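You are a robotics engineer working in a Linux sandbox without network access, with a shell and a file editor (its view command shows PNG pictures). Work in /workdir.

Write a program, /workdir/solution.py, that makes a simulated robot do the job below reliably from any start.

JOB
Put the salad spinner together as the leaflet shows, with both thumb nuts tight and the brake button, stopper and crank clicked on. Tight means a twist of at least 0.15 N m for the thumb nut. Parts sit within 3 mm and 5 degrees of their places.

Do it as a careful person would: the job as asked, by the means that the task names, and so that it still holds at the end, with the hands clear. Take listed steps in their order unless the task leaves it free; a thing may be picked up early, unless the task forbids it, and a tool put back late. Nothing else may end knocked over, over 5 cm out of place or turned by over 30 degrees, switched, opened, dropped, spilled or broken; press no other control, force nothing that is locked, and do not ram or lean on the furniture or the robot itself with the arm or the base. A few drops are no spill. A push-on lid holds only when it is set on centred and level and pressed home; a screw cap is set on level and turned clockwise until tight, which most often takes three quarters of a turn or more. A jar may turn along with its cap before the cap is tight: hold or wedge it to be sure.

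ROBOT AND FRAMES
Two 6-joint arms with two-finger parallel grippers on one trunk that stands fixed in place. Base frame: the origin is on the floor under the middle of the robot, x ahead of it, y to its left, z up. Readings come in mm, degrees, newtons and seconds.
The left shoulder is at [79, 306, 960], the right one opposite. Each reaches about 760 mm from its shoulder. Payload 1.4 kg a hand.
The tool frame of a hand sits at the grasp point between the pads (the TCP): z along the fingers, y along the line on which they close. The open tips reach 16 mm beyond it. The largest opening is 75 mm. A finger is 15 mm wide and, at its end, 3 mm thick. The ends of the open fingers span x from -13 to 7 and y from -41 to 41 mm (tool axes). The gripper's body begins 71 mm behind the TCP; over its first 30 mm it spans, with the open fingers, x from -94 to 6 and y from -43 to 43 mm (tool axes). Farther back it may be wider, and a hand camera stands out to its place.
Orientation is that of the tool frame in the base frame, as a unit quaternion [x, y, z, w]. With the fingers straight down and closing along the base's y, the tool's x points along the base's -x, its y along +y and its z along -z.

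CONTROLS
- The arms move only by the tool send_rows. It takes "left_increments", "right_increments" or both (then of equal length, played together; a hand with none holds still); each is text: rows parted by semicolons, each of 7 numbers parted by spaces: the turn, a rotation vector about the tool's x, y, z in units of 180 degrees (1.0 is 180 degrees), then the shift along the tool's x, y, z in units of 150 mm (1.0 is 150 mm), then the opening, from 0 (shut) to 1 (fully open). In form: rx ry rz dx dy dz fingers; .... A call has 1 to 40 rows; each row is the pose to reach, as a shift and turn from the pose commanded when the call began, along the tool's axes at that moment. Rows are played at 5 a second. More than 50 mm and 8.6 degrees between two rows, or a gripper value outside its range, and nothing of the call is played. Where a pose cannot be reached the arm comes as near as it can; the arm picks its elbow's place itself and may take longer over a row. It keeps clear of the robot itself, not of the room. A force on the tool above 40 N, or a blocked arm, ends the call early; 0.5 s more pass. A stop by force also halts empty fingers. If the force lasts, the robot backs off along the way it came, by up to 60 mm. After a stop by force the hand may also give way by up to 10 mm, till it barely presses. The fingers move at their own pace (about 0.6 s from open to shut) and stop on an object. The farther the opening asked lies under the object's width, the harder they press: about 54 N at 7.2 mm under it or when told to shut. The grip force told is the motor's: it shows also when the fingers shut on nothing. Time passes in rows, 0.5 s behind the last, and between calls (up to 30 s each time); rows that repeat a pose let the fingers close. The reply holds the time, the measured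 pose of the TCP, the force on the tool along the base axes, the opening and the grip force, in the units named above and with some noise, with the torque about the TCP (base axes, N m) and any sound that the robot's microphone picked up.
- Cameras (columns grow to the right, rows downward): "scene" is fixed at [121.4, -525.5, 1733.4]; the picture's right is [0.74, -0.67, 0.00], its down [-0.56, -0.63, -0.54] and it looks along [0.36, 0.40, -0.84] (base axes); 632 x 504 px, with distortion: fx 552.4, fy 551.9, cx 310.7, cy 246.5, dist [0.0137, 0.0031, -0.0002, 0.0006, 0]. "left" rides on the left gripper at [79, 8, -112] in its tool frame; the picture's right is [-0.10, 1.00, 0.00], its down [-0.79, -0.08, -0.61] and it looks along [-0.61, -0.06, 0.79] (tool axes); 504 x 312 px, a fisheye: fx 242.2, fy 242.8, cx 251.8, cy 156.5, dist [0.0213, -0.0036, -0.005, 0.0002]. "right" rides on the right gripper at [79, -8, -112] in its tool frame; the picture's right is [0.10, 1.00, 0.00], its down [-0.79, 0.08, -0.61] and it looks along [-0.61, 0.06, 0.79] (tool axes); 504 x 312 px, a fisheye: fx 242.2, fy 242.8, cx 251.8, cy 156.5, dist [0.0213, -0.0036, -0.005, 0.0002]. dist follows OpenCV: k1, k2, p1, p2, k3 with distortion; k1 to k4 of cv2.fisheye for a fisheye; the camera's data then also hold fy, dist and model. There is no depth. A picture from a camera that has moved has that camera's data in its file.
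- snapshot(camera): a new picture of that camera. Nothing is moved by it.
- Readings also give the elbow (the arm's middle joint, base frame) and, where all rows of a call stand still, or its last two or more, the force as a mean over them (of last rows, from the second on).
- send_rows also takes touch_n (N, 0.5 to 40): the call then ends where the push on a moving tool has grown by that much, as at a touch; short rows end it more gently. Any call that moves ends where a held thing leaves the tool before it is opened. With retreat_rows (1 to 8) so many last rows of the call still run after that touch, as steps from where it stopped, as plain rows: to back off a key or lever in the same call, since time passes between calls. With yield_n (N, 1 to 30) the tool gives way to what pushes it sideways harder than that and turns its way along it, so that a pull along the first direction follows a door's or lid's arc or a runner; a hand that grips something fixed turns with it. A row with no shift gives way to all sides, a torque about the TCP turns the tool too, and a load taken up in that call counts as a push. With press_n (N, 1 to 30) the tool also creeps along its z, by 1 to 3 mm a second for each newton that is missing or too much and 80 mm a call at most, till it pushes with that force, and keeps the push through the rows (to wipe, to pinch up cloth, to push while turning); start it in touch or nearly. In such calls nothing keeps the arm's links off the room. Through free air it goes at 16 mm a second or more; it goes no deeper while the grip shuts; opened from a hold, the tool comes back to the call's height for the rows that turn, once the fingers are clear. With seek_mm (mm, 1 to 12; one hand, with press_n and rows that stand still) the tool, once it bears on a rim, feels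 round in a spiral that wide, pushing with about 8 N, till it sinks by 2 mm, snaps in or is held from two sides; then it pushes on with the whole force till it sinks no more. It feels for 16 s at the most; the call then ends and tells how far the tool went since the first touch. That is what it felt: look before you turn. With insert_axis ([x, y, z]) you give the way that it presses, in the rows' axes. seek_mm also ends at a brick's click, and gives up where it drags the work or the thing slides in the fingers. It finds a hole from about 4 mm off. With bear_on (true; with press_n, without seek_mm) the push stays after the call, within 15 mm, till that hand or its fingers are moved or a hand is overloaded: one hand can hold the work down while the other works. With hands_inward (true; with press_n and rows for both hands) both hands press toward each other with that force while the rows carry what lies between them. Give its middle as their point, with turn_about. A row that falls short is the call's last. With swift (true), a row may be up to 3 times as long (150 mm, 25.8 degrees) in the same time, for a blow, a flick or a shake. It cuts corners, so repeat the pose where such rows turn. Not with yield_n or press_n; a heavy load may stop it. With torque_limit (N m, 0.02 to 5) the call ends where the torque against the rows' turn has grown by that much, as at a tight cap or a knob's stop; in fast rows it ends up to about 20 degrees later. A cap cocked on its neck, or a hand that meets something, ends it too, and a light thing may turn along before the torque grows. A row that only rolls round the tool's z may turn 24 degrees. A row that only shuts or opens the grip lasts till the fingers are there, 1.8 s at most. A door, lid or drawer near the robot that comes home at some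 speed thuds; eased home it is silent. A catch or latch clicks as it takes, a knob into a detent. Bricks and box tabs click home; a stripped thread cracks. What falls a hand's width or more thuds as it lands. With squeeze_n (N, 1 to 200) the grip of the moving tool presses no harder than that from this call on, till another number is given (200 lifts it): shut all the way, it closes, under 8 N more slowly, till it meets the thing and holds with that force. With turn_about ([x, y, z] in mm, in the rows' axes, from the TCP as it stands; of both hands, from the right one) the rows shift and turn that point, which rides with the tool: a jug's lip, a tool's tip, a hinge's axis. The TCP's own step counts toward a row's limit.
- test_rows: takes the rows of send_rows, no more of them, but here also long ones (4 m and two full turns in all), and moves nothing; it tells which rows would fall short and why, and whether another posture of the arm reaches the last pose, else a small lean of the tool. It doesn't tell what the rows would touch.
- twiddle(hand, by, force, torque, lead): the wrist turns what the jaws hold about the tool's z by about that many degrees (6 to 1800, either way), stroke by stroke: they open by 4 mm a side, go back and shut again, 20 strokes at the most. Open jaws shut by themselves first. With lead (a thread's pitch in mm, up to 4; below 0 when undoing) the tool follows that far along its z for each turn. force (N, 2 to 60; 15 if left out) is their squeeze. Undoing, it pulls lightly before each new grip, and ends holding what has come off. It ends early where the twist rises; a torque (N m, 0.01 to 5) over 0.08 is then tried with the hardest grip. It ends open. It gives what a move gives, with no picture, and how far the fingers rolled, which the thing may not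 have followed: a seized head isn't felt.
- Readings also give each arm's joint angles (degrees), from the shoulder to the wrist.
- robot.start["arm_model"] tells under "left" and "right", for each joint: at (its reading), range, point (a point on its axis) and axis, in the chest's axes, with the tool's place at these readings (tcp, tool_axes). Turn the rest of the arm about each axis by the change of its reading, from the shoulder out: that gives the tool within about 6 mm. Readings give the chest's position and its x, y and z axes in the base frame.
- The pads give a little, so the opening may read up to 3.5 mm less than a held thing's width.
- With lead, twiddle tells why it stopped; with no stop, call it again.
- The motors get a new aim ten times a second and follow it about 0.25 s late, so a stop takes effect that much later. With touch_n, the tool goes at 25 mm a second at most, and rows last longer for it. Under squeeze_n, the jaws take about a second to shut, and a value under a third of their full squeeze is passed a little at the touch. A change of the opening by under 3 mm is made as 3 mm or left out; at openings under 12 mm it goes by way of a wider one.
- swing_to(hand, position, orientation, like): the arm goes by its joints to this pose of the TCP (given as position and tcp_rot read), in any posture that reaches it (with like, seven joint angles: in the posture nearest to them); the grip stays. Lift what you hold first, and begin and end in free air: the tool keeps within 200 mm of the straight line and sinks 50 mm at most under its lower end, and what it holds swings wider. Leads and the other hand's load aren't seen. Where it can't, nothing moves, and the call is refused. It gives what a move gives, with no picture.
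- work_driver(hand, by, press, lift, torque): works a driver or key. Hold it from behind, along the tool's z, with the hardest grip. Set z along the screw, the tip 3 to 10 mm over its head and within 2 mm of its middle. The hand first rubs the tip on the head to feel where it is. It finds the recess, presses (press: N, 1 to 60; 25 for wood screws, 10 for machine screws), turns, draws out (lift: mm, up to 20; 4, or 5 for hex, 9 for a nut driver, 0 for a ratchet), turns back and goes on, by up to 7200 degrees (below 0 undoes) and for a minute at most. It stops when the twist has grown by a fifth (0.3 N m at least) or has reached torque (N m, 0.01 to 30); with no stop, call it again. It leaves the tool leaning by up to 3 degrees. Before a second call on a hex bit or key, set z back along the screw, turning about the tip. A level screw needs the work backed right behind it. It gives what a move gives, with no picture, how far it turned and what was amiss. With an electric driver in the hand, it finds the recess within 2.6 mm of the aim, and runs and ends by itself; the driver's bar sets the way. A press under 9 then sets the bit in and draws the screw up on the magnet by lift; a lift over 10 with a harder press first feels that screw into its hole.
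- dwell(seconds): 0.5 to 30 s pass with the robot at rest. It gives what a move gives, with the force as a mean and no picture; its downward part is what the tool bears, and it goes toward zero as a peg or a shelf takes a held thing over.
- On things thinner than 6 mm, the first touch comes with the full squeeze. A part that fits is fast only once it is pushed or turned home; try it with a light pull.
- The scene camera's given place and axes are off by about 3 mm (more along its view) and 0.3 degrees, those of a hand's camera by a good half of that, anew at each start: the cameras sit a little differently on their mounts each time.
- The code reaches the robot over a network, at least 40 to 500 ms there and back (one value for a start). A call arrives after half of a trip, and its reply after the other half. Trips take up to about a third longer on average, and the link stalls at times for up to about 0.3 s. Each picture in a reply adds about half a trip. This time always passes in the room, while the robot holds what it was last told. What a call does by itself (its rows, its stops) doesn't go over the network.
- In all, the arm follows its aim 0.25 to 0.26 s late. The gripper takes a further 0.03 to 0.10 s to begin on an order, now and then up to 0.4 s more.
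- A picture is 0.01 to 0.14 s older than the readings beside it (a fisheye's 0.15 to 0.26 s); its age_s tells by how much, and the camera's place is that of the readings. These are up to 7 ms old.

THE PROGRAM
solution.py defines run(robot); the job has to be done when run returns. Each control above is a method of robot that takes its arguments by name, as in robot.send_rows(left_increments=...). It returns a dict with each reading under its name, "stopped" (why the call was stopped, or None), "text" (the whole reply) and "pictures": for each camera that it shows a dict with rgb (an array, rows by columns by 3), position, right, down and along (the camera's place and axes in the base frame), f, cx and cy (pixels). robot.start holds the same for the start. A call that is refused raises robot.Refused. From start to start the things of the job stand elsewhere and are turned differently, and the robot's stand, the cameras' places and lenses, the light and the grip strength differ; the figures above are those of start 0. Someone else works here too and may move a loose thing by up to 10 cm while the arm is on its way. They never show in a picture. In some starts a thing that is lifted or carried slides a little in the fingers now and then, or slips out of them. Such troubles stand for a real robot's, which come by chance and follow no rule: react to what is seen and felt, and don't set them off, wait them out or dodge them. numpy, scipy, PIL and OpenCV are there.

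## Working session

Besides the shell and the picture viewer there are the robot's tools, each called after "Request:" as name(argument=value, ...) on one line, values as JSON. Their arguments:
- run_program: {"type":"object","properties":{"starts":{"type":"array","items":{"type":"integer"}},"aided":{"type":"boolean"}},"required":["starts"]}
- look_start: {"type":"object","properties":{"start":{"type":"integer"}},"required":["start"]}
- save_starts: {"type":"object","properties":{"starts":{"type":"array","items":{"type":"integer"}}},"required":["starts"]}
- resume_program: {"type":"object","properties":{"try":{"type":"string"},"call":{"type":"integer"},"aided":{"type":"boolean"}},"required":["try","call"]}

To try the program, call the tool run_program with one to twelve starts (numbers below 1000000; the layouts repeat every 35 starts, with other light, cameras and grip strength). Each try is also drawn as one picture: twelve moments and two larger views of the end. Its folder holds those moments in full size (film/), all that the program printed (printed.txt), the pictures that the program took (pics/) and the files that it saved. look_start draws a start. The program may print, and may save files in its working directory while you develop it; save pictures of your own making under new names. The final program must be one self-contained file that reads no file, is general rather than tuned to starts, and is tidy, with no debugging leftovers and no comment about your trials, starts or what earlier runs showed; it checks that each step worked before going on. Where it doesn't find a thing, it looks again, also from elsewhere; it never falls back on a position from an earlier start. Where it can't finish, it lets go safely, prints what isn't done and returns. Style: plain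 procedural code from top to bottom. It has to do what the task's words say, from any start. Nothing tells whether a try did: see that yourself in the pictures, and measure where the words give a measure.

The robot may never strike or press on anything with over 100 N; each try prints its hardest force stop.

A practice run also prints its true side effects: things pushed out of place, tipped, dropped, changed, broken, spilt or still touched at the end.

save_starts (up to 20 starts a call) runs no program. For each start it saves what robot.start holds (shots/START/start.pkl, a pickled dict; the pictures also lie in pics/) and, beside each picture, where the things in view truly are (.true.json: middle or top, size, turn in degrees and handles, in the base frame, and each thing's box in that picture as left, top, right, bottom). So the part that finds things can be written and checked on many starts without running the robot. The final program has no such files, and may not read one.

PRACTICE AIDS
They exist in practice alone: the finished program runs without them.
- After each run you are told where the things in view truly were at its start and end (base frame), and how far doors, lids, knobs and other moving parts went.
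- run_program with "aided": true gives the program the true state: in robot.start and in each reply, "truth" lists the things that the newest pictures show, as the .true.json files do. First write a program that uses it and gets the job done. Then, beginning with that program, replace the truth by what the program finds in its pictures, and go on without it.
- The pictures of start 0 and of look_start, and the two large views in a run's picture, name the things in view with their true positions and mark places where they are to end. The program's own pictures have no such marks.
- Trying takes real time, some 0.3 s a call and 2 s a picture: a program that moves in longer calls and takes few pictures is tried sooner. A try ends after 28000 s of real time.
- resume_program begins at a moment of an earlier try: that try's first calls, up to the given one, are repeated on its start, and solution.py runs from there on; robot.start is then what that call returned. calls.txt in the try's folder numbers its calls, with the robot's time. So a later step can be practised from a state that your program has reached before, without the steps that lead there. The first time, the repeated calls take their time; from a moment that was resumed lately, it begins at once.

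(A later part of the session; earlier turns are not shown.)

```bash
cd /workdir/dev; cat j1.py p.py
```

```text
# ---------------------------------------------------------------- the survey

SIDE = {"left": ("cover", "basket", "drive gear", "idler gear", "pinion"),
        "right": ("lid", "crank", "button", "stopper", "first nut", "second nut", "spring")}


def outlooks(hand, scatter=0.0):
    """Poses high over the table that between them show all of it on this hand's side; scatter varies them."""
    poses = []
    for inward, radius, height, tilt in ((0, 310, 260, 5), (38, 380, 250, 10), (33, 520, 230, 30), (0, 450, 230, 20),
                                         (0, 230, 220, -10), (50, 290, 210, -10), (-28, 350, 230, 10)):
        heading = (CHANCE.uniform(-scatter, scatter) - inward) * np.sign(ARM_BASE[hand][1])
        point = np.r_[ARM_BASE[hand][:2], TABLE + height] + radius * rot("z", heading)[:, 0]
        poses.append(raised(hand, pose(point, hand_axes(heading, tilt)), 0))
    return poses


def note_large_things(view, sightings):
    """Adds what a picture shows of the large things to the sightings, and calibrates the arms by them."""
    for name in ["bowl"] + [name for name in SIDE[view["side"]] if name in LARGE]:
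        seen = sight(view, name)
        if seen and np.sqrt(np.diag(seen["covariance"])[:5]).max() < 3 and (name != "basket" or seen["quality"] > 0.8):
            seen["in camera"] = inverse(view["camera"]) @ seen["pose"]
            sightings.append(seen)
        elif seen and name not in THINGS:
            THINGS[name] = upright(seen["pose"], PARTS[name]["levels"][0])
    if sightings:
        calibrate(sightings)


def glimpses(views, name):
    """Where patches of a large thing's colour lie that could be a part of it, the nearest first."""
    points = []
    for view in views:
        for point, area in patches(view, PARTS[name]["colour"], TABLE + 40):
            if area > 0.3 * PARTS[name]["area"] and point[0] < 700 and abs(point[1] - ARM_BASE[view["side"]][1]) < 500:
                points += [point] * (stands_free(name, point) and all(math.dist(point, other) > 50 for other in points))
    return sorted(points, key=np.linalg.norm)


def survey_side(robot, hand, sightings):
    """Finds the large things on one side and learns the arm's errors by looking at them from several ways."""
    views, main, side = [], SIDE[hand][0], np.sign(ARM_BASE[hand][1])

    def look_from(T, height):
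        travel(robot, hand, raised(hand, T, height), height)
        views.append(look(robot, hand))
        note_large_things(views[-1], sightings)

    for T in outlooks(hand):
        if len(views) < 3 or main not in THINGS or ("bowl" not in THINGS and not glimpses(views, "bowl")):
            look_from(T, CRUISE)
    for name in (main, "bowl"):
        for point in glimpses(views, name)[:5]:
            for turn in (0, 40):
                if name not in THINGS:
                    look_from(viewpoint(hand, point, turn * side, 10, 300), CRUISE)
    for name, turn, tilt, distance in (("bowl", 0, 10, 300), ("bowl", 50, 0, 280), ("bowl", -40, 25, 260), (main, -55, 0, 250),
                                       (main, 0, 30, 200), (main, 55, 10, 220), (main, 0, -10, 260)):
        if name in THINGS:
            point = middle_of(name, THINGS[name]) + UP * (30 if name == "bowl" else 0)
            look_from(viewpoint(hand, point, turn * side, tilt, distance, [name]), TABLE + 140)
    park(robot, hand)
    if sum(seen["view"]["side"] == hand for seen in sightings) < 4:
        raise Trouble("the %s hand saw too little of the %s and the bowl" % (hand, main))
    return views


def map_ground(views):
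    """Tells bare table from the trays, and both from all else, by their tints."""
    tints = []
    for view in views:
        eye = view["camera"][:3, 3]
        distance = np.linalg.norm(GRID - eye, axis=2)
        shown = (map_at(view, pixel_lines(view)[1].astype(float), GRID) > 0.9) & (distance < 520)
        scene = [(PARTS[name]["bulk"], shifted(T, -eye)) for name, T in THINGS.items()]
        shown[shown] = first_hits(scene, ((GRID - eye) / distance[..., None])[shown])[2] < 0
        red, green, blue = cv2.split(np.log(cv2.GaussianBlur(view["image"], (0, 0), 1) + 8))
        tints.append(np.ma.masked_array([map_at(view, tint, GRID) for tint in (red + blue - 2 * green, red - blue)], [~shown] * 2))
    tints = np.ma.median(np.ma.array(tints), axis=0)
    from_bowl = distance_map(THINGS["bowl"][:3, 3])
    purple, warm = (tints - np.ma.median(tints[:, from_bowl < 130], axis=1)[:, None, None]).filled(9.0)
    table = ndimage.median_filter((np.abs(purple) < 0.06) & (np.abs(warm) < 0.2) | (from_bowl < 90), 5)
    tray = ndimage.binary_opening((np.abs(purple - 0.14) < 0.08) & (np.abs(warm - 0.05) < 0.2), np.ones((3, 3)))
    for name in {"basket", "lid"} & set(THINGS):
        tray |= distance_map(THINGS[name][:3, 3]) < 0.9 * PARTS[name]["radius"]
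    gap, nearest = ndimage.distance_transform_edt(~(ndimage.binary_opening(table, np.ones((3, 3))) | tray), 5.0, return_indices=True)
    GROUND.update(tray=tray[tuple(nearest)], known=ndimage.binary_fill_holes(gap < 18), room=ndimage.distance_transform_edt(table, 5.0))


def likely_places(views, name):
    """The poses at which the views show a thing, those with the most to bear them out first."""
    found = [seen for view in views for seen in search_picture(view, name)]
    support = [seen["quality"] + sum(other["quality"] - 0.5 for other in found if apart(other["pose"], seen["pose"]) < 12) for seen in found]
    places = []
    for k in np.argsort(support)[::-1]:
        if all(apart(found[k]["pose"], T) > 12 for T in places):
            places.append(found[k]["pose"])
            if name=='spring': print('  candidate %.2f'%support[k],found[k]['pose'][:3,3].round(),error(name,found[k]['pose']))  #D
    return places


def follow_patch(view, name):
    """Takes a thing that doesn't show whole to be where a patch of its colour lies, if that is well off its old place."""
    model, old = PARTS[name], middle_of(name, THINGS[name])
    for point, area in patches(view, model["colour"], old[2]):
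        if 0.3 < area / model["area"] < 2 and 40 < math.dist(point, old) < 150 and stands_free(name, point):
            return note_place(name, shifted(THINGS[name], point - old))
    return None


def look_at(robot, name, turn, tilt, distance, hand=None):
    point = apply(THINGS[name], (0, -20, 60) if name == "bowl" else PARTS[name]["seed"])
    hand = hand or ("left" if point[1] > 0 else "right")
    go(robot, hand, viewpoint(hand, point, turn, tilt, distance, ["bowl", "basket"] if name in ("bowl", "basket") else [name]))
    return look(robot, hand)


def close_look(robot, name, turn, tilt, distance, hand=None):
    """Looks at a thing from nearby and notes where it is. Returns how far that is from where it was, or None if it doesn't show."""
    view = look_at(robot, name, turn, tilt, distance, hand)
    seen = sight(view, name)
    print('  look',name,view['side'],seen and ('q%.2f'%seen['quality'],difference(seen['pose'],THINGS[name]).round(1),error(name,seen['pose'])))  #D
    if seen is None:
        if name in ASSEMBLY and name in LARGE:
            follow_patch(view, name)
        return None
    shift = math.dist(middle_of(name, seen["pose"])[:2], middle_of(name, THINGS[name])[:2])
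    note_place(name, seen["pose"])
    return shift


def confirm(robot, name, T):
    """Whether looks from two sides agree that the thing stands at T."""
    note_place(name, T)
    for turn, tilt, most in ((-25, 15, 15), (25, 15, 5)):
        shift = close_look(robot, name, turn, tilt, 260 if name in LARGE else 190)
        if shift is None or shift > most:
            del THINGS[name]
            return False
    return True


def seek(robot, name):
    """Looks all over the table for a thing."""
    last = THINGS.pop(name, None)
    for hand in sorted(ARMS, key=lambda hand: name not in SIDE[hand]):
        for T in outlooks(hand, 10.0):
            go(robot, hand, T)
            if any(confirm(robot, name, place) for place in likely_places([look(robot, hand)], name)[:3]):
                if last is not None and not PARTS[name]["marker"]:
                    THINGS[name] = pose(THINGS[name][:3, 3], last[:3, :3])
                return
    raise Trouble("the %s wasn't found" % name)


def locate(robot, name, hand=None):
    """Makes sure where a thing is now."""
    if name not in THINGS:
        return seek(robot, name)
    for turn, tilt, distance in ((0, 10, 220), (40, 10, 280), (-40, 20, 260), (0, 5, 320), (20, 25, 220)):
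        shift = close_look(robot, name, turn, tilt, distance + 20 * (name == "bowl"), hand)
        if shift is not None and shift < 10:
            return None
    if name in ASSEMBLY and len(ASSEMBLY) > 1:
        raise Trouble("the %s doesn't show" % name)
    return seek(robot, name)


def likeliest_pose(views, name):
    """Of the poses that a loose part may have near its noted place, the one that the views together bear out best."""
    middle = middle_of(name, THINGS[name])
    poses = [THINGS[name]] + [seen["pose"] for view in views for seen in search_picture(view, name)[:6]
                              if math.dist(middle_of(name, seen["pose"]), middle) < 20 + PARTS[name]["radius"] / 2]
    # Upside down a part shows more edges, which are harder to match in full.
    scores = [np.mean([sighting(view, name, T, 2, (3, 2, 2))["quality"] for view in views]) + 0.06 * (tilt_of(T) > 170) for T in poses]
    print('  examine',name,' '.join('%.0f:%.2f'%(tilt_of(poses[k]),scores[k]) for k in np.argsort(scores)[::-1] if all(abs(tilt_of(poses[k])-tilt_of(poses[j]))>9 or scores[j]<=scores[k] for j in range(len(poses)))),error(name,poses[np.argmax(scores)]))  #D
    return poses[np.argmax(scores)]


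def examine(robot, name):
    """Finds how a loose part lies, by looking at it from three sides."""
    locate(robot, name)
    note_place(name, likeliest_pose([look_at(robot, name, turn, 15, 250 if name in LARGE else 190) for turn in (-35, 35, 0)], name))


def survey(robot):
    """Calibrates both arms, maps the table and notes the parts on it."""
    THINGS.clear()
    GROUND.clear()
    for hand in ARMS:
        ARMS[hand].update(errors=np.zeros(16), calibrated=False, opening=1.0)
        swing(robot, hand, joints_for(hand, rest_pose(hand)))
    sightings = []
    views = survey_side(robot, "right", sightings) + survey_side(robot, "left", sightings)
    if "bowl" not in THINGS:
        seek(robot, "bowl")
    # Both hands look at the bowl once more, in turn, which ties the two arms together.
    for hand in ("right", "left"):
        note_large_things(look_at(robot, "bowl", 0, 10, 300, hand), sightings)
        ARMS[hand]["calibrated"] = True
    print('spells',[(g[0]['name'],''.join(s['view']['side'][0] for s in g)) for g in spells_of_rest(sightings,10)])  #D
    map_ground([pose_view(view) for view in views])
    for hand, names in SIDE.items():
        for name in names:
            if name not in THINGS:
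                places = likely_places([view for view in views if view["side"] == hand or name == "spring"], name)
                if name == "spring":
                    any(confirm(robot, name, place) for place in places[:5])
                elif places:
                    THINGS[name] = upright(places[0])


def find_parts(robot):
    """Seeks the parts that the survey didn't show."""
    for name in SIDE["left"] + SIDE["right"]:
        if name not in THINGS:
            seek(robot, name)
    GROUND["front"] = min(THINGS["bowl"][0, 3], sorted(T[0, 3] for T in THINGS.values())[1])
    pegs = [distance_map(THINGS[name][:3, 3]) for name in ("pinion", "idler gear", "drive gear")]
    trays = ndimage.distance_transform_edt(GROUND["tray"] & GROUND["known"], 5.0) - 10
    GROUND["level"] = np.maximum(GROUND["room"], np.min([trays] + pegs, 0))
    # The parts with hexagons lie square to the cover on their tray.
    for name in ("basket", "pinion", "drive gear"):
        THINGS[name] = pose(THINGS[name][:3, 3], THINGS["cover"][:3, :3])


# ---------------------------------------------------------------- the parts

TABLE, TRAY, PEG = 740.0, 744.0, 750.0
WELL, PORT, DRIVE, IDLER, STUDS = (-54.0, 0.0), (36.0, -56.1), (54.0, 0.0), (22.0, 0.0), ((-12.0, 46.0), (-12.0, -46.0))


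def mark(radius, height, x=0.0, y=0.0):
    return solid("mark", circle(radius, x, y), height - 1, height, edges="m")


def underside(outline, height):
    """A mark that shows from below."""
    return moved(solid("mark", outline, -height - 1, -height, edges="m"), pose(axes=rot("x", 180)))


def part(solids, colour, seed, area, radius, levels=(TRAY, TABLE), marker=None, bulk=None, falls=None):
    """A model, sought as a patch of colour of about that area around seed. Marker shows how it is turned.

    It takes up that radius around seed, and its origin lies at one of the levels: on a tray, or on the table.
    Falls lists the tilts that it may rest at after a fall, each with the tilts to let it go at so that it rights itself.
    """
    bulk = [piece for piece in solids if piece["edges"] != "m"] if bulk is None else bulk
    return {"solids": solids, "colour": colour, "seed": np.array(seed, float), "area": area, "radius": radius,
            "levels": levels, "marker": marker, "bulk": bulk, "falls": {0: ()} | (falls or {})}


FORK = [solid("green", rounded_box(-16.7, 16.7, -98.3, -85.5), 80.8, 90, edges="sk"),
        solid("green", rounded_box(9.4, 16.5, -98.5, -89.2), 90, 101, rounded_box(13, 16.6, -98.5, -89.2), "sk"),
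        solid("green", rounded_box(-16.5, -9.4, -98.5, -89.2), 90, 101, rounded_box(-16.6, -13, -98.5, -89.2), "sk")]
BASKET_WALL = solid("white", circle(58.4), 0, 67, circle(72.4), "s")
PARTS = {
    "bowl": part([solid("green", circle(10.65), 5.8, 10, edges="s"), solid("green", circle(4), 10, 18, edges="s"),
                  mark(56.1, 1.1), mark(64.1, 1.9), mark(85.6, 90.7)] + FORK,
                 "green", (0, 0, 10), 360, 80, (TABLE, TABLE), ("green", [(x, -92, 88) for x in (-13, -5, 5, 13)]),
                 [solid("hand", circle(70), 0, 91, circle(87), "")] + FORK),
    "basket": part([BASKET_WALL], "white", (0, 0, 36), 11000, 65,
                   bulk=[BASKET_WALL, solid("white", circle(11), 60, 95, edges="")]),
    "lid": part([solid("green", circle(87.6), -0.3, 0, edges="s"),
                 solid("white", rounded_box(-9.9, 9.9, -100.1, -83.2), -3.2, 1.1, edges="s"),
                 solid("green", circle(10.8, *WELL), 0, 17.1, edges="o"), mark(6.85, 17.1, *WELL),
                 solid("green", circle(11.35, *PORT), 0, 7.4, edges="o"), mark(8.3, 7.4, *PORT), mark(5, 0)]
                + [solid("steel", circle(2.7, *stud), 0, 15.2, edges="s") for stud in STUDS]
                + [solid("steel", circle(1.9, *pin), 0, 9.9, edges="s") for pin in (DRIVE, IDLER)],
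                "green lime", (0, 0, 0), 17000, 95, (TRAY + 10.4, TABLE + 10.4),
                ("white", [(x, y, 1) for x in (-5, 0, 5) for y in (-96, -90)])),
    "drive gear": part([solid("white", circle(22.2), 0.3, 10, edges="to"), solid("white", circle(4.1), 10, 31.7, edges="s"),
                        underside(circle(21), 0), underside(circle(2.3), 0)],
                       "white", (0, 0, 8), 1500, 23, (PEG, TABLE), falls={134: (50,)}),
    "idler gear": part([solid("blue", circle(10.05), 0.1, 9.9), mark(2.88, 9.9), underside(circle(2.88), 0.1)],
                       "blue", (0, 0, 5), 340, 12, (PEG, TABLE), falls={90: (25,)}),
    "pinion": part([solid("yellow", circle(12.0), 0.3, 10), mark(4.1, 10), underside(circle(4.1), 0.3)],
                   "yellow", (0, 0, 5), 470, 13, (PEG, TABLE), falls={90: (25,)}),
    "cover": part([solid("lime", rounded_box(-25.8, 79.8, -27.8, 27.8, 5.8, 17.4), 1, 17.5, edges="s"),
                   solid("lime", rounded_box(-21.9, -2.1, -56, 56), 1, 4.8, edges="s"), mark(4.87, 17.5, *DRIVE),
                   underside(rounded_box(-23.6, 77.6, -25.6, 25.6, 3.6, 15.2), 0)]
                  + [mark(3.3, 4.8, *stud) for stud in STUDS] + [underside(circle(3.3, *stud), 0) for stud in STUDS],
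                  "lime", (22, 0, 11), 6300, 45, falls={90: (40,), 180: (66, 89)},
                  marker=("lime", [(72, 0, 17), (66, 20, 17), (66, -20, 17), (-6, 50, 5), (-18, 50, 5), (-6, -50, 5), (-18, -50, 5)])),
    "first nut": part([solid("black", circle(12.15), 17.8, 27.7, edges="s"), solid("black", circle(7.15), 1.3, 17.8, edges="s"),
                       underside(circle(2.8), 0)], "black", (0, 0, 19), 600, 20, falls={73: (4,), 90: (9,), 180: (98,)}),
    "spring": part([solid("wire", circle(6.5), 0, 26, edges="s")], "wire", (0, 0, 13), 300, 7, falls={90: (10,)}),
    "button": part([solid("red", circle(14.05), 0.8, 21.2), underside(circle(11.3), 0.3)], "red", (0, 0, 11), 850, 15, falls={90: (12,), 180: (102,)}),
    "stopper": part([solid("orange", circle(10.7), 8, 19.9, edges="s"), solid("orange", circle(7.7), 0.3, 8, edges="s"),
                     underside(circle(7.2), 0)], "orange", (0, 0, 14), 440, 12, falls={90: (12,), 180: (102,)}),
    "crank": part([solid("white", circle(26.2), 1.2, 12), solid("lime", circle(6.2, 18, 0), 13.4, 34.9, edges="s")],
                  "white", (0, 0, 8), 1800, 27, marker=("lime", [(18, 0, 18), (18, 0, 25), (18, 0, 32)]), falls={149: (62,)}),
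}
PARTS["lid"]["bulk"][0] = solid("green", circle(87.6), -11, -4, edges="")
PARTS["second nut"] = PARTS["first nut"]
# With the basket in it, the clear bowl is known by the basket's wall.
FILLED_BOWL = {"solids": [solid("white", circle(58.4), 10, 77, circle(72.4), "s"), mark(85.6, 90.7)] + FORK, "colour": "white",
               "seed": np.array([0.0, 0.0, 46.0]), "area": 11000, "bulk": PARTS["bowl"]["bulk"] + [solid("white", circle(11), 70, 105, edges="")]}
LARGE = ("bowl", "basket", "lid", "cover")

# Where each thing at rest was last seen, by name; the names of those that are put together; and maps of the table.
THINGS, ASSEMBLY, GROUND = {}, ["bowl"], {}
# The solids of the parts that are fast on the lid, in its axes: they help to see how it lies.
JOINED = {}
CHANCE = np.random.default_rng(0)
GRID = np.stack(np.meshgrid(np.arange(150, 850, 5.0), np.arange(-700, 700, 5.0), TABLE + 2, indexing="ij"), -1)[:, :, 0]


def ground_at(kind, point):
    cell = np.clip(np.round((point[:2] - GRID[0, 0, :2]) / 5).astype(int), 0, np.array(GRID.shape[:2]) - 1)
    return GROUND[kind][cell[0], cell[1]]


def ground_height(point):
    return TRAY if ground_at("tray", point) else TABLE


def distance_map(point):
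    return np.linalg.norm((GRID - point)[..., :2], axis=2)


def on_lid(point):
    return "lid" in ASSEMBLY and math.dist(point[:2], THINGS["lid"][:2, 3]) < 85 and point[2] > THINGS["lid"][2, 3] - 1


def upright(T, height=None):
    return pose(T[:3, 3] if height is None else np.r_[T[:2, 3], height], rot("z", bearing(T[:3, 0])))


def tilt_of(T):
    return math.degrees(math.acos(np.clip(T[2, 2], -1, 1)))


def fallen(T):
    return tilt_of(T) > 40


def middle_of(name, T):
    return apply(T, PARTS[name]["seed"])


def foot_of(name, T):
    return min(apply(T, piece["corners"])[:, 2].min() for piece in PARTS[name]["bulk"])


def resting(name, point, tilt, turn):
    """The pose of a part whose middle is over a point of the ground, with its x raised by tilt and then turned so far."""
    T = pose(axes=rot("z", turn) @ rot("y", -tilt)) @ pose(-PARTS[name]["seed"])
    return shifted(T, point - UP * foot_of(name, T))


def note_place(name, T):
    """Records where a thing is. What is put together with it goes along."""
    if name in ASSEMBLY or tilt_of(T) < 4:
        T = upright(T)
        if name in THINGS and not PARTS[name]["marker"] and not fallen(THINGS[name]):
            T = pose(T[:3, 3], THINGS[name][:3, :3])
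    if name == "bowl" and name in THINGS and abs(difference(T, THINGS[name])[5]) < 4:
        T = upright(pose(T[:3, 3], (T + THINGS[name])[:3, :3]))
    if name in ASSEMBLY and name in THINGS:
        change = T @ inverse(THINGS[name])
        THINGS.update({other: change @ THINGS[other] for other in ASSEMBLY})
    THINGS[name] = T
```

```bash
cd /workdir/runs; for s in 220 222 223; do echo "=== $s"; grep -E "DROP|STOOD|trouble|examine|stand up|pick look|plan |held" 044_start$s/out.txt | sed -n '/DROP cover/,$p;' | cut -c1-170 | awk 'NR<=60'; done
```

```text
=== 220
 297 DROP cover ([483.0, 448.0, 759.0], tilt, 174)
 307   examine cover 177:0.93 E[4.7 -0.5 13.1 y-2 t174]
 307 plan cover left cost 22.3 grip [54.73  0.03 13.99] q [ 33.  52.  -8. -41. -39. -91.] [ 29.  64. -11. -52. -62.  93.] tilt 133
 307   stand up cover from 180 to 66 [552. 362. 767.]
 309   pick look cover q0.78 [-0.3 -3.7  0.9  2.4  1.4  0.9] E[4.3 -4.2 13.9 y-2 t174]
 311   pick look cover q0.77 [-0.8 -1.8  0.   0.   0.3 -1. ] E[3.6 -5.9 14.0 y-3 t174]
 317   held cover q0.77  [-1.6  0.5 -0.3  0.8 -1.3  0.8] gap 55.2 E[4.7 -2.9 15.3 y-1 t174]
 337   examine cover 0:0.97 E[3.2 -1.6 -1.0 y-1 t0]
 338 STOOD cover True ([531.0, 404.0, 753.0], tilt, 0)
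 341 plan crank right cost 7.3 grip [0. 0. 3.] q [ -1.  62. -25. -76. -19. -23.] [ 44.  48. -24. -67.  -4.  -2.] tilt 40
 343   pick look crank q0.68 [-1.   2.6 -0.  -0.   0.  -1.3] E[1.1 0.9 0.5 y-0 t0]
 345   pick look crank q0.68 [-1.3  1.  -0.  -0.   0.  -1. ] E[1.1 1.3 -0.5 y-1 t0]
 354   held crank q0.71  [-1.5 -0.7  1.4 -0.2 -0.2 -1.6] gap 49.6 E[2.0 -0.6 -0.9 y-3 t3]
 358 DROP crank ([647.0, -316.0, 761.0], tilt, 0)
 360 plan button right cost 1.0 grip [0. 0. 9.] q [  4.  37.  15. -72.   2.   5.] [ 43.  45. -24. -40.   0.  -3.] tilt 16
 362   pick look button q0.76 [ 0.6 -1.2 -0.  -0.  -0.  -0. ] E[1.3 -2.0 0.5 y0 t0]
 364   pick look button q0.70 [-0.5 -0.  -0.  -0.  -0.   0. ] E[0.7 -2.1 0.7 y0 t0]
 371   held button q0.68  [-1.2 -0.5  0.   0.3  2.  -0. ] gap 27.2 E[0.1 -0.6 1.1 y0 t1]
 375 DROP button ([478.0, -299.0, 758.0], tilt, 90)
 385   examine button 90:0.74 E[13.8 0.1 10.5 y0 t90]
 385 trouble: neither hand can take the button to its place
 400   examine button 90:0.74 0:0.43 E[12.2 0.8 10.5 y0 t90]
 400 trouble: neither hand can take the button to its place
 415   examine button 90:0.74 E[12.4 -0.4 10.6 y0 t90]
 415 trouble: neither hand can take the button to its place
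 430   examine button 90:0.77 0:0.46 E[12.3 -0.4 10.6 y0 t90]
 430 trouble: neither hand can take the button to its place
 445   examine button 90:0.78 0:0.47 E[12.0 0.3 10.6 y0 t90]
 445 trouble: neither hand can take the button to its place
 460   examine button 90:0.74 E[13.4 -0.4 10.5 y0 t90]
 460 trouble: neither hand can take the button to its place
 475   examine button 90:0.75 E[13.4 0.4 10.5 y0 t90]
 475 trouble: neither hand can take the button to its place
 490   examine button 90:0.75 E[13.3 -0.1 10.5 y0 t90]
 490 trouble: neither hand can take the button to its place
 491 STOOD button False ([478.0, -299.0, 758.0], tilt, 90)
 497 plan stopper right cost 9.0 grip [ 0.  0. 10.] q [-12.  45.   2. -45.  34. 104.] [ 37.  54. -35. -55.   5.   9.] tilt 32
 499   pick look stopper q0.59 [-0.4  1.6  0.   0.   0.   0. ] E[-0.4 1.4 -0.0 y0 t0]
 501   pick look stopper q0.62 [-0.5 -5.  -0.  -0.   0.   0. ] E[-0.9 -4.4 0.8 y0 t0]
 509   held stopper q0.50  [-0.3  0.9 -0.   0.1 -0.2 -0. ] gap 20.8 E[-0.3 -1.3 0.3 y0 t4]
 513 DROP stopper ([533.0, -610.0, 11.0], tilt, 90)
 552 trouble: the stopper wasnt found
 586 trouble: the stopper wasnt found
 620 trouble: the stopper wasnt found
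 654 trouble: the stopper wasnt found
 688 trouble: the stopper wasnt found
 722 trouble: the stopper wasnt found
 756 trouble: the stopper wasnt found
 790 trouble: the stopper wasnt found
 791 STOOD stopper False ([490.0, -595.0, 11.0], tilt, 90)
 796 plan spring right cost 1.0 grip [ 0.  0. 15.] q [ 30.  32.  23. -74.   2.   4.] [ 43.  45. -25. -40.  -1.  -7.] tilt 16
 798   pick look spring q0.91 [ 0.5 -0.1  0.   0.   0.  -0. ] E[2.9 0.5 0.0 y0 t0]
 800   pick look spring q0.71 [ 0.4 -0.2  0.   0.   0.  -0. ] E[3.2 0.2 0.2 y0 t0]
 807   held spring q0.33  [ 1.6  1.5  0.  -0.   0.1 -0. ] gap 11.6 E[2.3 0.3 1.5 y0 t1]
 811 DROP spring ([334.0, 57.0, 7.0], tilt, 90)
 829   examine spring 0:0.22 E[-3.7 -174.9 750.0 y0 t90]
 830 STOOD spring True ([334.0, 57.0, 7.0], tilt, 90)
=== 222
 295 DROP cover ([428.0, 396.0, 761.0], tilt, 172)
 305   examine cover 173:0.88 E[-1.4 2.5 16.2 y-0 t172]
 305 plan cover left cost 14.5 grip [54.36  0.06 13.96] q [ 43.  48.  15. -54. -40.  72.] [   4.   28.   56. -149.   -4.   -6.] tilt 133
 305   stand up cover from 180 to 66 [514. 320. 767.]
 307   pick look cover q0.82 [-0.2 -3.3 -2.4 -0.4  0.1 -0. ] E[-1.6 -0.9 13.8 y-0 t172]
 309   pick look cover q0.85 [ 1.1 -0.7 -0.9 -0.2 -0.1 -0.2] E[-0.6 -1.6 12.8 y-1 t172]
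 316   held cover q0.84  [ 0.6  1.7  0.7 -0.8 -0.1  0.3] gap 55.4 E[0.9 -2.7 14.3 y-0 t172]
 333   examine cover 1:0.95 E[-0.6 1.1 -0.4 y-0 t0]
 334 STOOD cover True ([473.0, 322.0, 753.0], tilt, 0)
 337 plan spring right cost 4.0 grip [ 0.  0. 15.] q [ 33.  22.  46. -99.   4.   3.] [ 49.  31.   3. -65.   2.   0.] tilt 32
 339   pick look spring q0.83 [ 1.2  0.2  0.  -0.   0.   0. ] E[0.3 0.8 0.0 y0 t0]
 341   pick look spring q0.86 [ 0.1  0.5  0.  -0.   0.  -0. ] E[-0.1 0.9 0.5 y0 t0]
 349   held spring q0.66  [0.7 1.  0.  0.  0.1 0. ] gap 11.4 E[0.2 0.7 2.2 y0 t2]
 353 DROP spring ([325.0, -13.0, 747.0], tilt, 90)
 401   examine spring 90:0.14 E[3.0 -13.7 12.5 y0 t90]
 401 plan spring left cost 89.6 grip [-4. -0. 15.] q [-60.  74. -48. -13.   9. -43.] [  5.  30.  39. -75. -15. 112.] tilt 74
 401   stand up spring from 90 to 90 [413. 235. 750.]
 404   pick look spring q0.89 [ -3.7  56.   -0.   -0.    0.  -60. ] E[-0.7 42.3 12.5 y0 t90]
 404 trouble: the spring isnt where it was
 405 trouble: the left arm was stopped: out of reach
 422   examine spring 90:0.81 E[-2.2 13.4 12.5 y0 t90]
 422 trouble: neither hand can take the spring to its place
 437   examine spring 90:0.78 E[-1.8 16.0 12.5 y0 t90]
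 437 trouble: neither hand can take the spring to its place
 452   examine spring 90:0.83 E[-0.8 14.6 12.5 y0 t90]
 452 trouble: neither hand can take the spring to its place
 515   examine spring 90:0.33 E[-1.2 14.8 12.5 y0 t90]
 515 plan spring left cost 29.0 grip [-4. -0. 15.] q [-69.  61. -10. -36.  32. -70.] [-59.  64. -26. -77.  19.  18.] tilt 54
 515   stand up spring from 90 to 10 [ 408. -199.  745.]
 518 trouble: the spring isnt where it was
 534   examine spring 90:0.71 90:0.71 90:0.71 E[-1.8 13.2 12.5 y0 t90]
 534 trouble: neither hand can take the spring to its place
 549   examine spring 90:0.80 E[-1.6 14.9 12.5 y0 t90]
 549 trouble: neither hand can take the spring to its place
 550 STOOD spring False ([325.0, -13.0, 747.0], tilt, 90)
 556 plan crank right cost 2.3 grip [0. 0. 3.] q [-11.  63. -31. -55.   3.   3.] [ 37.  38. -12. -49.  -1.  -8.] tilt 24
 558   pick look crank q0.83 [-0.7 -2.2 -0.  -0.   0.  -0.9] E[0.0 -0.2 0.5 y1 t0]
 560   pick look crank q0.80 [-0.   0.3 -0.  -0.   0.  -0.9] E[0.2 0.1 0.3 y1 t0]
 567   held crank q0.71  [ 0.5 -1.4  1.8 -0.5  0.7 -1. ] gap 49.1 E[-0.1 -0.3 -0.6 y-2 t3]
 571 DROP crank ([606.0, -408.0, 766.0], tilt, 11)
 585   examine crank 0:0.43 E[3.3 -3.0 -4.5 y12 t11]
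 586 STOOD crank True ([606.0, -408.0, 766.0], tilt, 11)
 588 plan stopper right cost 0.3 grip [ 0.  0. 10.] q [-12.  37.  15. -59.   3.   3.] [ 38.  41. -16. -32.   2.  -5.] tilt 8
 590   pick look stopper q0.81 [-0.2 -1.1 -0.   0.  -0.  -0. ] E[0.1 -0.9 -0.0 y0 t0]
 592   pick look stopper q0.72 [-0.3  0.4 -0.  -0.  -0.  -0. ] E[-0.2 -0.5 -0.0 y0 t0]
 599   held stopper q0.76  [ 0.4 -0.4  0.  -0.   0.1  0. ] gap 20.4 E[-0.9 -0.4 -0.3 y0 t2]
 603 DROP stopper ([-101.0, 441.0, 11.0], tilt, 90)
 642 trouble: the stopper wasnt found
 676 trouble: the stopper wasnt found
 710 trouble: the stopper wasnt found
 744 trouble: the stopper wasnt found
 778 trouble: the stopper wasnt found
 812 trouble: the stopper wasnt found
 846 trouble: the stopper wasnt found
 880 trouble: the stopper wasnt found
 881 STOOD stopper False None
 886 plan button right cost 1.2 grip [0. 0. 9.] q [ -2.  30.  28. -73.   3.   3.] [ 49.  48. -29. -34.   1.  -7.] tilt 16
 888   pick look button q0.81 [ 0.1 -1.8  0.  -0.  -0.   0. ] E[-0.6 -0.9 0.5 y0 t0]
 890   pick look button q0.81 [-0.1  0.2 -0.  -0.  -0.   0. ] E[-0.7 -0.7 0.5 y0 t0]
 897   held button q0.75  [ 0.1 -0.7  0.  -0.4 -0.3  0. ] gap 27.1 E[-1.2 -0.6 0.1 y0 t1]
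=== 223
```

```bash
cd /workdir/dev; cat v.py g.py
```

```text
# ---------------------------------------------------------------- looking

def camera_mount(side):
    u, _, vt = np.linalg.svd([[side * 0.0975, -0.7868, -0.6094], [0.9952, side * 0.077, side * 0.06], [0, -0.6123, 0.7906]])
    return pose([79.0, -7.9 * side, -112.3], u @ vt)


MOUNT = {"left": camera_mount(-1), "right": camera_mount(1)}


def true_mount(hand, errors=None):
    return nudged(np.eye(4), (ARMS[hand]["errors"] if errors is None else errors)[6:12]) @ MOUNT[hand]


def pose_view(view):
    """Sets the view's camera and the gripper in front of it by what is known of the arm's errors."""
    hand = view["side"]
    view["tool"] = true_tool(hand, view["joints"])
    view["camera"] = view["tool"] @ true_mount(hand)
    tool = inverse(true_mount(hand))
    view["hand"] = [(FINGERS[s], tool @ pose([0, s * view["gap"] / 2, 0])) for s in (-1, 1)] + [(PALM, tool)]
    return view


def look(robot, hand):
    picture = robot.snapshot(camera=hand)["pictures"][hand]
    joints = solve_joints(hand, camera_pose(picture) @ inverse(MOUNT[hand]))
    return pose_view({"picture": picture, "image": balanced(picture["rgb"]), "side": hand, "gap": finger_gap(hand),
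                      "joints": read_joints(hand) if np.isnan(joints).any() else joints})


def pixel_lines(view):
    """For each pixel: its sight line in the base's axes, and whether the gripper leaves it free."""
    if "free" not in view:
        height, width = view["image"].shape[:2]
        view["lines"] = sight_lines(view["picture"], np.stack(np.meshgrid(np.arange(width), np.arange(height)), -1))
        coarse = view["lines"][1::3, 1::3]
        hidden = (first_hits(view["hand"], coarse.reshape(-1, 3))[2] >= 0).reshape(coarse.shape[:2])
        hidden = cv2.resize(ndimage.binary_dilation(hidden).astype(np.uint8), (width, height), interpolation=cv2.INTER_NEAREST)
        view["free"] = (hidden == 0) & (view["lines"][..., 2] > 0.5)
    return view["lines"] @ view["camera"][:3, :3].T, view["free"]


def colour_map(view, colour):
    if colour not in view:
        smooth = cv2.GaussianBlur(view["image"], (0, 0), 0.8)
        values = grey_specks(view["image"]) if colour == "wire" else np.max([likeness(name, smooth) for name in colour.split()], 0)
        view[colour] = values.astype(np.float32)
    return view[colour]


def map_at(view, values, points):
    """A map of the picture, read at points of the room; zero outside the picture."""
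    pixels = project(view["picture"], apply(inverse(view["camera"]), points))
    return ndimage.map_coordinates(values, [pixels[..., 1], pixels[..., 0]], order=1)


def patches(view, colour, height):
    """Patches of a colour: where each would lie at that height, and its area as the camera faces it."""
    lines, free = pixel_lines(view)
    mask = (colour_map(view, colour) > 0.5) & free & (lines[..., 2] < -0.3)
    labels, count = ndimage.label(mask)
    reach = (height - view["camera"][2, 3]) / lines[mask][:, 2]
    points, areas = view["camera"][:3, 3] + reach[:, None] * lines[mask], (reach / view["picture"]["f"]) ** 2
    total = np.bincount(labels[mask], areas, count + 1)[1:]
    middles = np.column_stack([np.bincount(labels[mask], areas * points[:, k], count + 1)[1:] for k in range(3)])
    return list(zip(middles / np.maximum(total, 1e-9)[:, None], total))


def hiding(view, name, guess):
    """The other things that may hide the named one at guess, with their poses in the camera's axes."""
    eye, held = inverse(view["camera"]), ARMS[view["side"]]["held"]
    inside = name in THINGS and "bowl" in THINGS and apart(THINGS[name], THINGS["bowl"]) < 80
    along = eye @ guess @ inverse(THINGS[name]) if name in ASSEMBLY and name in THINGS else eye
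    others = [(FORK if other == "bowl" and inside else PARTS[other]["bulk"], (along if other in ASSEMBLY else eye) @ T)
              for other, T in THINGS.items() if other != name and not (name == "lid" and other in JOINED)]
    return others + ([(PARTS[held["name"]]["bulk"], eye @ view["tool"] @ held["place"])] if held else [])


def leeway(view, name, guess, shift):
    """How far a fit may take a thing from its guess."""
    turn = 8 if PARTS[name]["marker"] or 40 < tilt_of(guess) < 170 else 0.01
    if not ARMS[view["side"]]["calibrated"]:
        return [25, 25, 20, 5, 5, 1.5 * turn]
    return [shift, shift] + ([4.0, 1.0, 1.0] if name in LARGE else [0.01] * 3) + [turn]


def sighting(view, name, guess, shift, reaches):
    """Fits one thing near a guess: its pose, the covariance of that, and how well the picture bears it out."""
    eye = inverse(view["camera"])
    solids = sum(JOINED.values() if name == "lid" else [], PARTS[name]["solids"])
    spread = leeway(view, name, guess, shift)
    x, covariance, quality, key = fit(view, solids, lambda x: eye @ nudged(guess, x), spread, reaches, hiding(view, name, guess))
    if len(key) >= 12 and key.mean() < 0.35:
        quality = 0.0
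    if name == "bowl" and key.sum() < 8:
        x[5] = 0.0
    return {"pose": nudged(guess, x), "covariance": covariance, "quality": quality, "key": key, "view": view, "name": name}


def turned_guesses(view, name, point):
    """The likeliest poses of a thing whose patch of colour lies at point."""
    model = PARTS[name]
    if not model["marker"]:
        return [pose(point - model["seed"])]
    colour, spots = model["marker"]
    slack = np.linspace(-16, 16, 9) * (name in LARGE) * (0.5 if name == "bowl" and ARMS[view["side"]]["calibrated"] else 1)
    shifts = np.array([(x, y, 0) for x in slack for y in slack])
    turns = np.arange(0, 360, 4)
    points = np.array([(spots - model["seed"]) @ rot("z", turn).T for turn in turns])[:, None] + shifts[None, :, None] + point
    scores = map_at(view, colour_map(view, colour), points).mean(2)
    beside = round(600 / np.linalg.norm(spots - model["seed"], axis=1).mean())
    scores -= 0.4 * (np.roll(scores, beside, 0) + np.roll(scores, -beside, 0))
    scores *= 1 - np.linalg.norm(shifts, axis=1) / 80
    best = scores.max(1)
    peaks = np.flatnonzero((best == ndimage.maximum_filter1d(best, 11, mode="wrap")) & (best > max(0.3, 0.6 * best.max())))
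    return [pose(point + shifts[scores[k].argmax()], rot("z", turns[k])) @ pose(-model["seed"])
            for k in sorted(peaks, key=lambda k: -best[k])[:3]]


def at_height(view, point, height):
    """Where the sight line through a point meets a height."""
    line = point - view["camera"][:3, 3]
    return point + line * (height - point[2]) / line[2]


def fallen_guesses(view, name, point):
    """The poses that a fall may have left a part in, if its patch of colour lies on the sight line through point."""
    guesses = []
    for tilt in PARTS[name]["falls"]:
        rise = middle_of(name, resting(name, np.zeros(3), tilt, 0))[2]
        under = at_height(view, point, THINGS["lid"][2, 3] + rise) - UP * rise if "lid" in ASSEMBLY else point
        if not on_lid(under):
            under = at_height(view, point, ground_height(point) + rise) - UP * rise
        turns = range(0, 360, 20)
        if tilt % 180 == 0 and not PARTS[name]["marker"]:
            turns = [bearing(point - view["camera"][:3, 3]) + CHANCE.uniform(-40, 40)]
        guesses += [resting(name, under, tilt, turn) for turn in turns]
    return guesses


def stands_free(name, point):
    """Whether a thing could stand at point: on the table, a tray or the fitted lid, and not where another thing is."""
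    others = [other for other in THINGS if other != name and not (name in ASSEMBLY and other in ASSEMBLY)
              and not (on_lid(point) and other in ASSEMBLY and other in LARGE)]
    return (170 < point[0] < 800 and (not GROUND or name in LARGE or ground_at("known", point))
            and all(math.dist(point[:2], middle_of(other, THINGS[other])[:2]) > PARTS[other]["radius"] for other in others))


def search_picture(view, name):
    """All sightings of a thing that a picture offers, the best first."""
    model, eye, found = PARTS[name], view["camera"][:3, 3], []
    levels = np.array([THINGS[name][2, 3]] * 2 if name in ASSEMBLY[1:] else model["levels"]) + model["seed"][2]
    loose = "front" in GROUND and name not in ASSEMBLY and len(model["falls"]) > 1

    def plausible(middle):
        size = area / model["area"] * (math.dist(middle, eye) / math.dist(point, eye)) ** 2
        return 0.35 < size < 2.0 and math.dist(middle, eye) < (560 if name in LARGE else 420) and stands_free(name, middle)

    for point, area in patches(view, model["colour"], levels[0]):
        if area > 0.3 * model["area"]:
            middle = at_height(view, point, levels[1]) if GROUND and not ground_at("tray", point) else point
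            guesses = turned_guesses(view, name, middle) if plausible(middle) else []
            if loose:
                guesses += [guess for guess in fallen_guesses(view, name, point) if plausible(middle_of(name, guess))]
            for guess in guesses:
                seen = sighting(view, name, guess, 12, (20, 14, 9, 5, 3, 2, 2) if name in LARGE else (6, 4, 3, 2, 2))
                if seen["quality"] > 0.6 and (name != "bowl" or seen["key"].sum() >= max(12, 0.5 * len(seen["key"]))):
                    found.append(seen)
    return sorted(found, key=lambda seen: -seen["quality"])


def marker_shows(seen):
    if not PARTS[seen["name"]]["marker"] or seen["name"] in ASSEMBLY:
        return True
    colour, spots = PARTS[seen["name"]]["marker"]
    return map_at(seen["view"], colour_map(seen["view"], colour), apply(seen["pose"], spots)).mean() > 0.3


def sight(view, name):
    """A sighting of a thing: where it was, else anywhere in the picture. None where it doesn't show."""
    found = []
    if name in THINGS:
        reaches = (10, 6, 3, 2, 2) if ARMS[view["side"]]["calibrated"] else (20, 14, 9, 5, 3, 2, 2)
        found.append(sighting(view, name, THINGS[name], 6, reaches))
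        least = 0.65 if name in LARGE and apart(found[0]["pose"], THINGS[name]) > 5 else 0.5
        if found[0]["quality"] > least and marker_shows(found[0]):
            return found[0]
    found += search_picture(view, name)
    return max((seen for seen in found if seen["quality"] > 0.6), key=lambda seen: seen["quality"], default=None)


# ---------------------------------------------------------------- finding the arms' errors

def placed(seen, errors=None):
    """Where a sighting puts its thing, given the arm's errors."""
    hand = seen["view"]["side"]
    return true_tool(hand, seen["view"]["joints"], errors) @ true_mount(hand, errors) @ seen["in camera"]


def spells_of_rest(sightings, jump):
    """Groups the sightings of each thing by its spells of rest: it has rested between two that one hand made at the same place."""
    groups = []
    for name in sorted({seen["name"] for seen in sightings}):
        row, starts, latest = [seen for seen in sightings if seen["name"] == name], [], {}
        for k, seen in enumerate(row):
            before, latest[seen["view"]["side"]] = latest.get(seen["view"]["side"]), k
            if before is None or apart(placed(seen), placed(row[before])) > jump:
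                starts.append(k)
            else:
                starts = [start for start in starts if start <= before]
        groups += [row[start:end] for start, end in zip(starts, starts[1:] + [len(row)])]
    return groups


def calibrate(sightings):
    """Finds the errors of both arms from sightings of large things that stand level at known heights."""
    for jump, scale in ((math.inf, 8.0), (40.0, 5.0), (14.0, 3.0), (10.0, 3.0)):
        groups = spells_of_rest(sightings, jump)
        errors = np.r_[ARMS["left"]["errors"], ARMS["right"]["errors"], np.zeros(3 * len(groups))]
        firmness = np.r_[ERROR_SPREAD, ERROR_SPREAD, np.full(3 * len(groups), 100.0)] ** -2
        information, gradient = np.diag(firmness), firmness * errors
        for k, group in enumerate(groups):
            name, poses = group[0]["name"], [placed(seen) for seen in group]
            THINGS[name] = upright(pose(np.median([T[:3, 3] for T in poses], 0), np.median([T[:3, :3] for T in poses], 0)),
                                   PARTS[name]["levels"][0])
            for seen, T in zip(group, poses):
                hand, kept = seen["view"]["side"], 6 if PARTS[name]["marker"] else 5
                noise = seen["covariance"] + np.diag([0.7, 0.7, 0.7, 0.15, 0.15, 0.15]) ** 2
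                whiten = np.linalg.inv(np.linalg.cholesky(noise[:kept, :kept]))
                slopes, first = np.zeros((6, len(errors))), 0 if hand == "left" else 16
                slopes[:, first:first + 16] = np.column_stack(
                    [difference(placed(seen, ARMS[hand]["errors"] + 0.01 * unit), T) / 0.01 for unit in np.eye(16)])
                slopes[[0, 1, 5], 32 + 3 * k + np.arange(3)] = -1
                error, slopes = whiten @ difference(T, THINGS[name])[:kept], whiten @ slopes[:kept]
                seen["misfit"] = np.linalg.norm(error)
                trust = 1 / (1 + (seen["misfit"] / scale) ** 2)
                information, gradient = information + trust * slopes.T @ slopes, gradient + trust * slopes.T @ error
        errors = errors - np.linalg.solve(information, gradient)
        ARMS["left"]["errors"], ARMS["right"]["errors"] = errors[:16], errors[16:32]


# ---------------------------------------------------------------- choosing poses

def surface_points(corners, spacing):
    """Points along all lines between the corners of a convex piece that lie on its surface."""
    corners = np.array(corners, float)
    pairs = {tuple(sorted((face[k], face[k - 1]))) for face in ConvexHull(corners).simplices for k in range(3)}
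    return np.vstack([np.linspace(corners[a], corners[b], int(np.linalg.norm(corners[a] - corners[b]) / spacing) + 2) for a, b in pairs])


FINGER_POINTS = np.vstack([
    surface_points([(7, 0, 16), (7, 3, 16), (-4, 0, 16), (-4, 3, 16), (9, 0, -4), (9, 7, -4), (-24, 0, -4), (-24, 5, -4)], 5),
    surface_points([(9, 0, -4), (9, 7, -4), (-24, 0, -4), (10, 24, -53), (10, 24, -70), (-94, 0, -70), (-94, 12, -70)], 12)])
BODY_POINTS = np.vstack([surface_points([(x, y, z) for x in (-94, 10) for y in (-46, 46) for z in (-71, -130)], 15),
                         surface_points([(x, y, z) for x in (10, 105) for y in (-30, 30) for z in (-92, -135)], 15),
                         surface_points([(x, y, z) for x in (-84, -4) for y in (-40, 40) for z in (-130, -260)], 25)])


def clearance(T, width, ignored=()):
    """How far the hand at T, opened so wide, stays from all known things; its upper parts count as 8 mm nearer."""
    finger = FINGER_POINTS + (0, width / 2, 0)
    points = np.vstack([finger, finger * (1, -1, 1), BODY_POINTS])
    margins = np.clip(-points[:, 2] / 6, 0, 8)
    points = apply(T, points)
    least = min(30.0, (points[:, 2] - margins)[margins > 0].min() - TRAY)
    for name, place in THINGS.items():
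        if name not in ignored:
            local = apply(inverse(place), points)
            for piece in PARTS[name]["bulk"]:
                near = np.all((local > piece["corners"].min(0) - 38) & (local < piece["corners"].max(0) + 38), 1)
                if near.any():
                    least = min(least, ((local[near] @ piece["normals"].T - piece["offsets"]).max(1) - margins[near]).min())
    return least


def strain(hand, T):
    """For a pose or an array of poses: a cost that grows as the arm nears its limits, and is infinite beyond them."""
    q = readings_at(hand, T)
    room = np.minimum(q - JOINT_LOW, JOINT_HIGH - q)
    cost = (np.maximum(0, -35 - q[..., 2]) / 10) ** 2 + np.sum((np.maximum(0, 20 - room) / 8) ** 2, -1)
    cost = cost + (np.maximum(0, 265 - T[..., 0, 3]) / 5) ** 2 * (T[..., 2, 3] < 880)
    cost = np.where((T[..., 2, :3] @ np.transpose(HAND_CORNERS)).min(-1) + T[..., 2, 3] < TABLE, math.inf, cost)
    return np.nan_to_num(cost + (q[..., 4] / 40) ** 2 + (q[..., 5] / 90) ** 2, nan=math.inf, posinf=math.inf)


def in_plain_view(eye, point, ignored):
    line = (point - eye) / np.linalg.norm(point - eye)
    scene = [(PARTS[name]["bulk"], shifted(T, -eye)) for name, T in THINGS.items() if name not in ignored]
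    return first_hits(scene, line[None])[0][0] > np.linalg.norm(point - eye) - 25


def viewpoint(hand, point, turn=0.0, tilt=10.0, distance=220.0, ignored=()):
    """A pose of the hand that shows point above the fingers: turned so far from the arm's own way, if it can be."""
    ahead, poses, costs = bearing(point - ARM_BASE[hand]), [], []
    for more_turn in (0, -15, 15, -30, 30, -50, 50, -75, 75):
        for lean in range(-10, 45, 10):
            axes = hand_axes(ahead + turn + more_turn, lean)
            for rise in (15, 21, 27):
                for farther in (0, 30, 60, 100, 150):
                    poses.append(pose(point - axes @ (rot("y", -rise) @ UP * (distance + farther) + MOUNT[hand][:3, 3]), axes))
                    costs.append((more_turn / 15) ** 2 + ((lean - tilt) / 12) ** 2 + ((rise - 19) / 6) ** 2 + (farther / 35) ** 2)
    for k in np.argsort(costs + strain(hand, np.array(poses)) / 2):
        T = poses[k]
        if T[0, 3] > 190 and T[2, 3] > TABLE + 55 and joints_for(hand, T) is not None:
            if clearance(T, 75) > 18 and in_plain_view((T @ MOUNT[hand])[:3, 3], point, ignored):
                return T
    raise Trouble("the %s hand finds no place to look from" % hand)


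def other_hand(hand):
    return "left" if hand == "right" else "right"


def park(robot, hand):
    if np.linalg.norm((aim(hand) - rest_pose(hand))[:3, 3]) > 40:
        travel(robot, hand, rest_pose(hand))


def go(robot, hand, T):
    """Travels to T by the lowest way that is clear, with the other hand out of the way."""
    park(robot, other_hand(hand))
    height = CRUISE + (50 if T[2, 2] > -0.6 else 0)
    if ARMS[hand]["held"] is None and apart(aim(hand), T) < 150:
        width, least = 75 * ARMS[hand]["opening"], min(aim(hand)[2, 3], T[2, 3])
        needed = min(15.0, clearance(aim(hand), width) - 1, clearance(T, width) - 1)
        height = next((level for level in np.arange(least, CRUISE, 35.0)
                       if all(clearance(true_tool(hand, q), width) > needed for q in way_over(hand, T, level))), CRUISE)
    travel(robot, hand, T, height)
```

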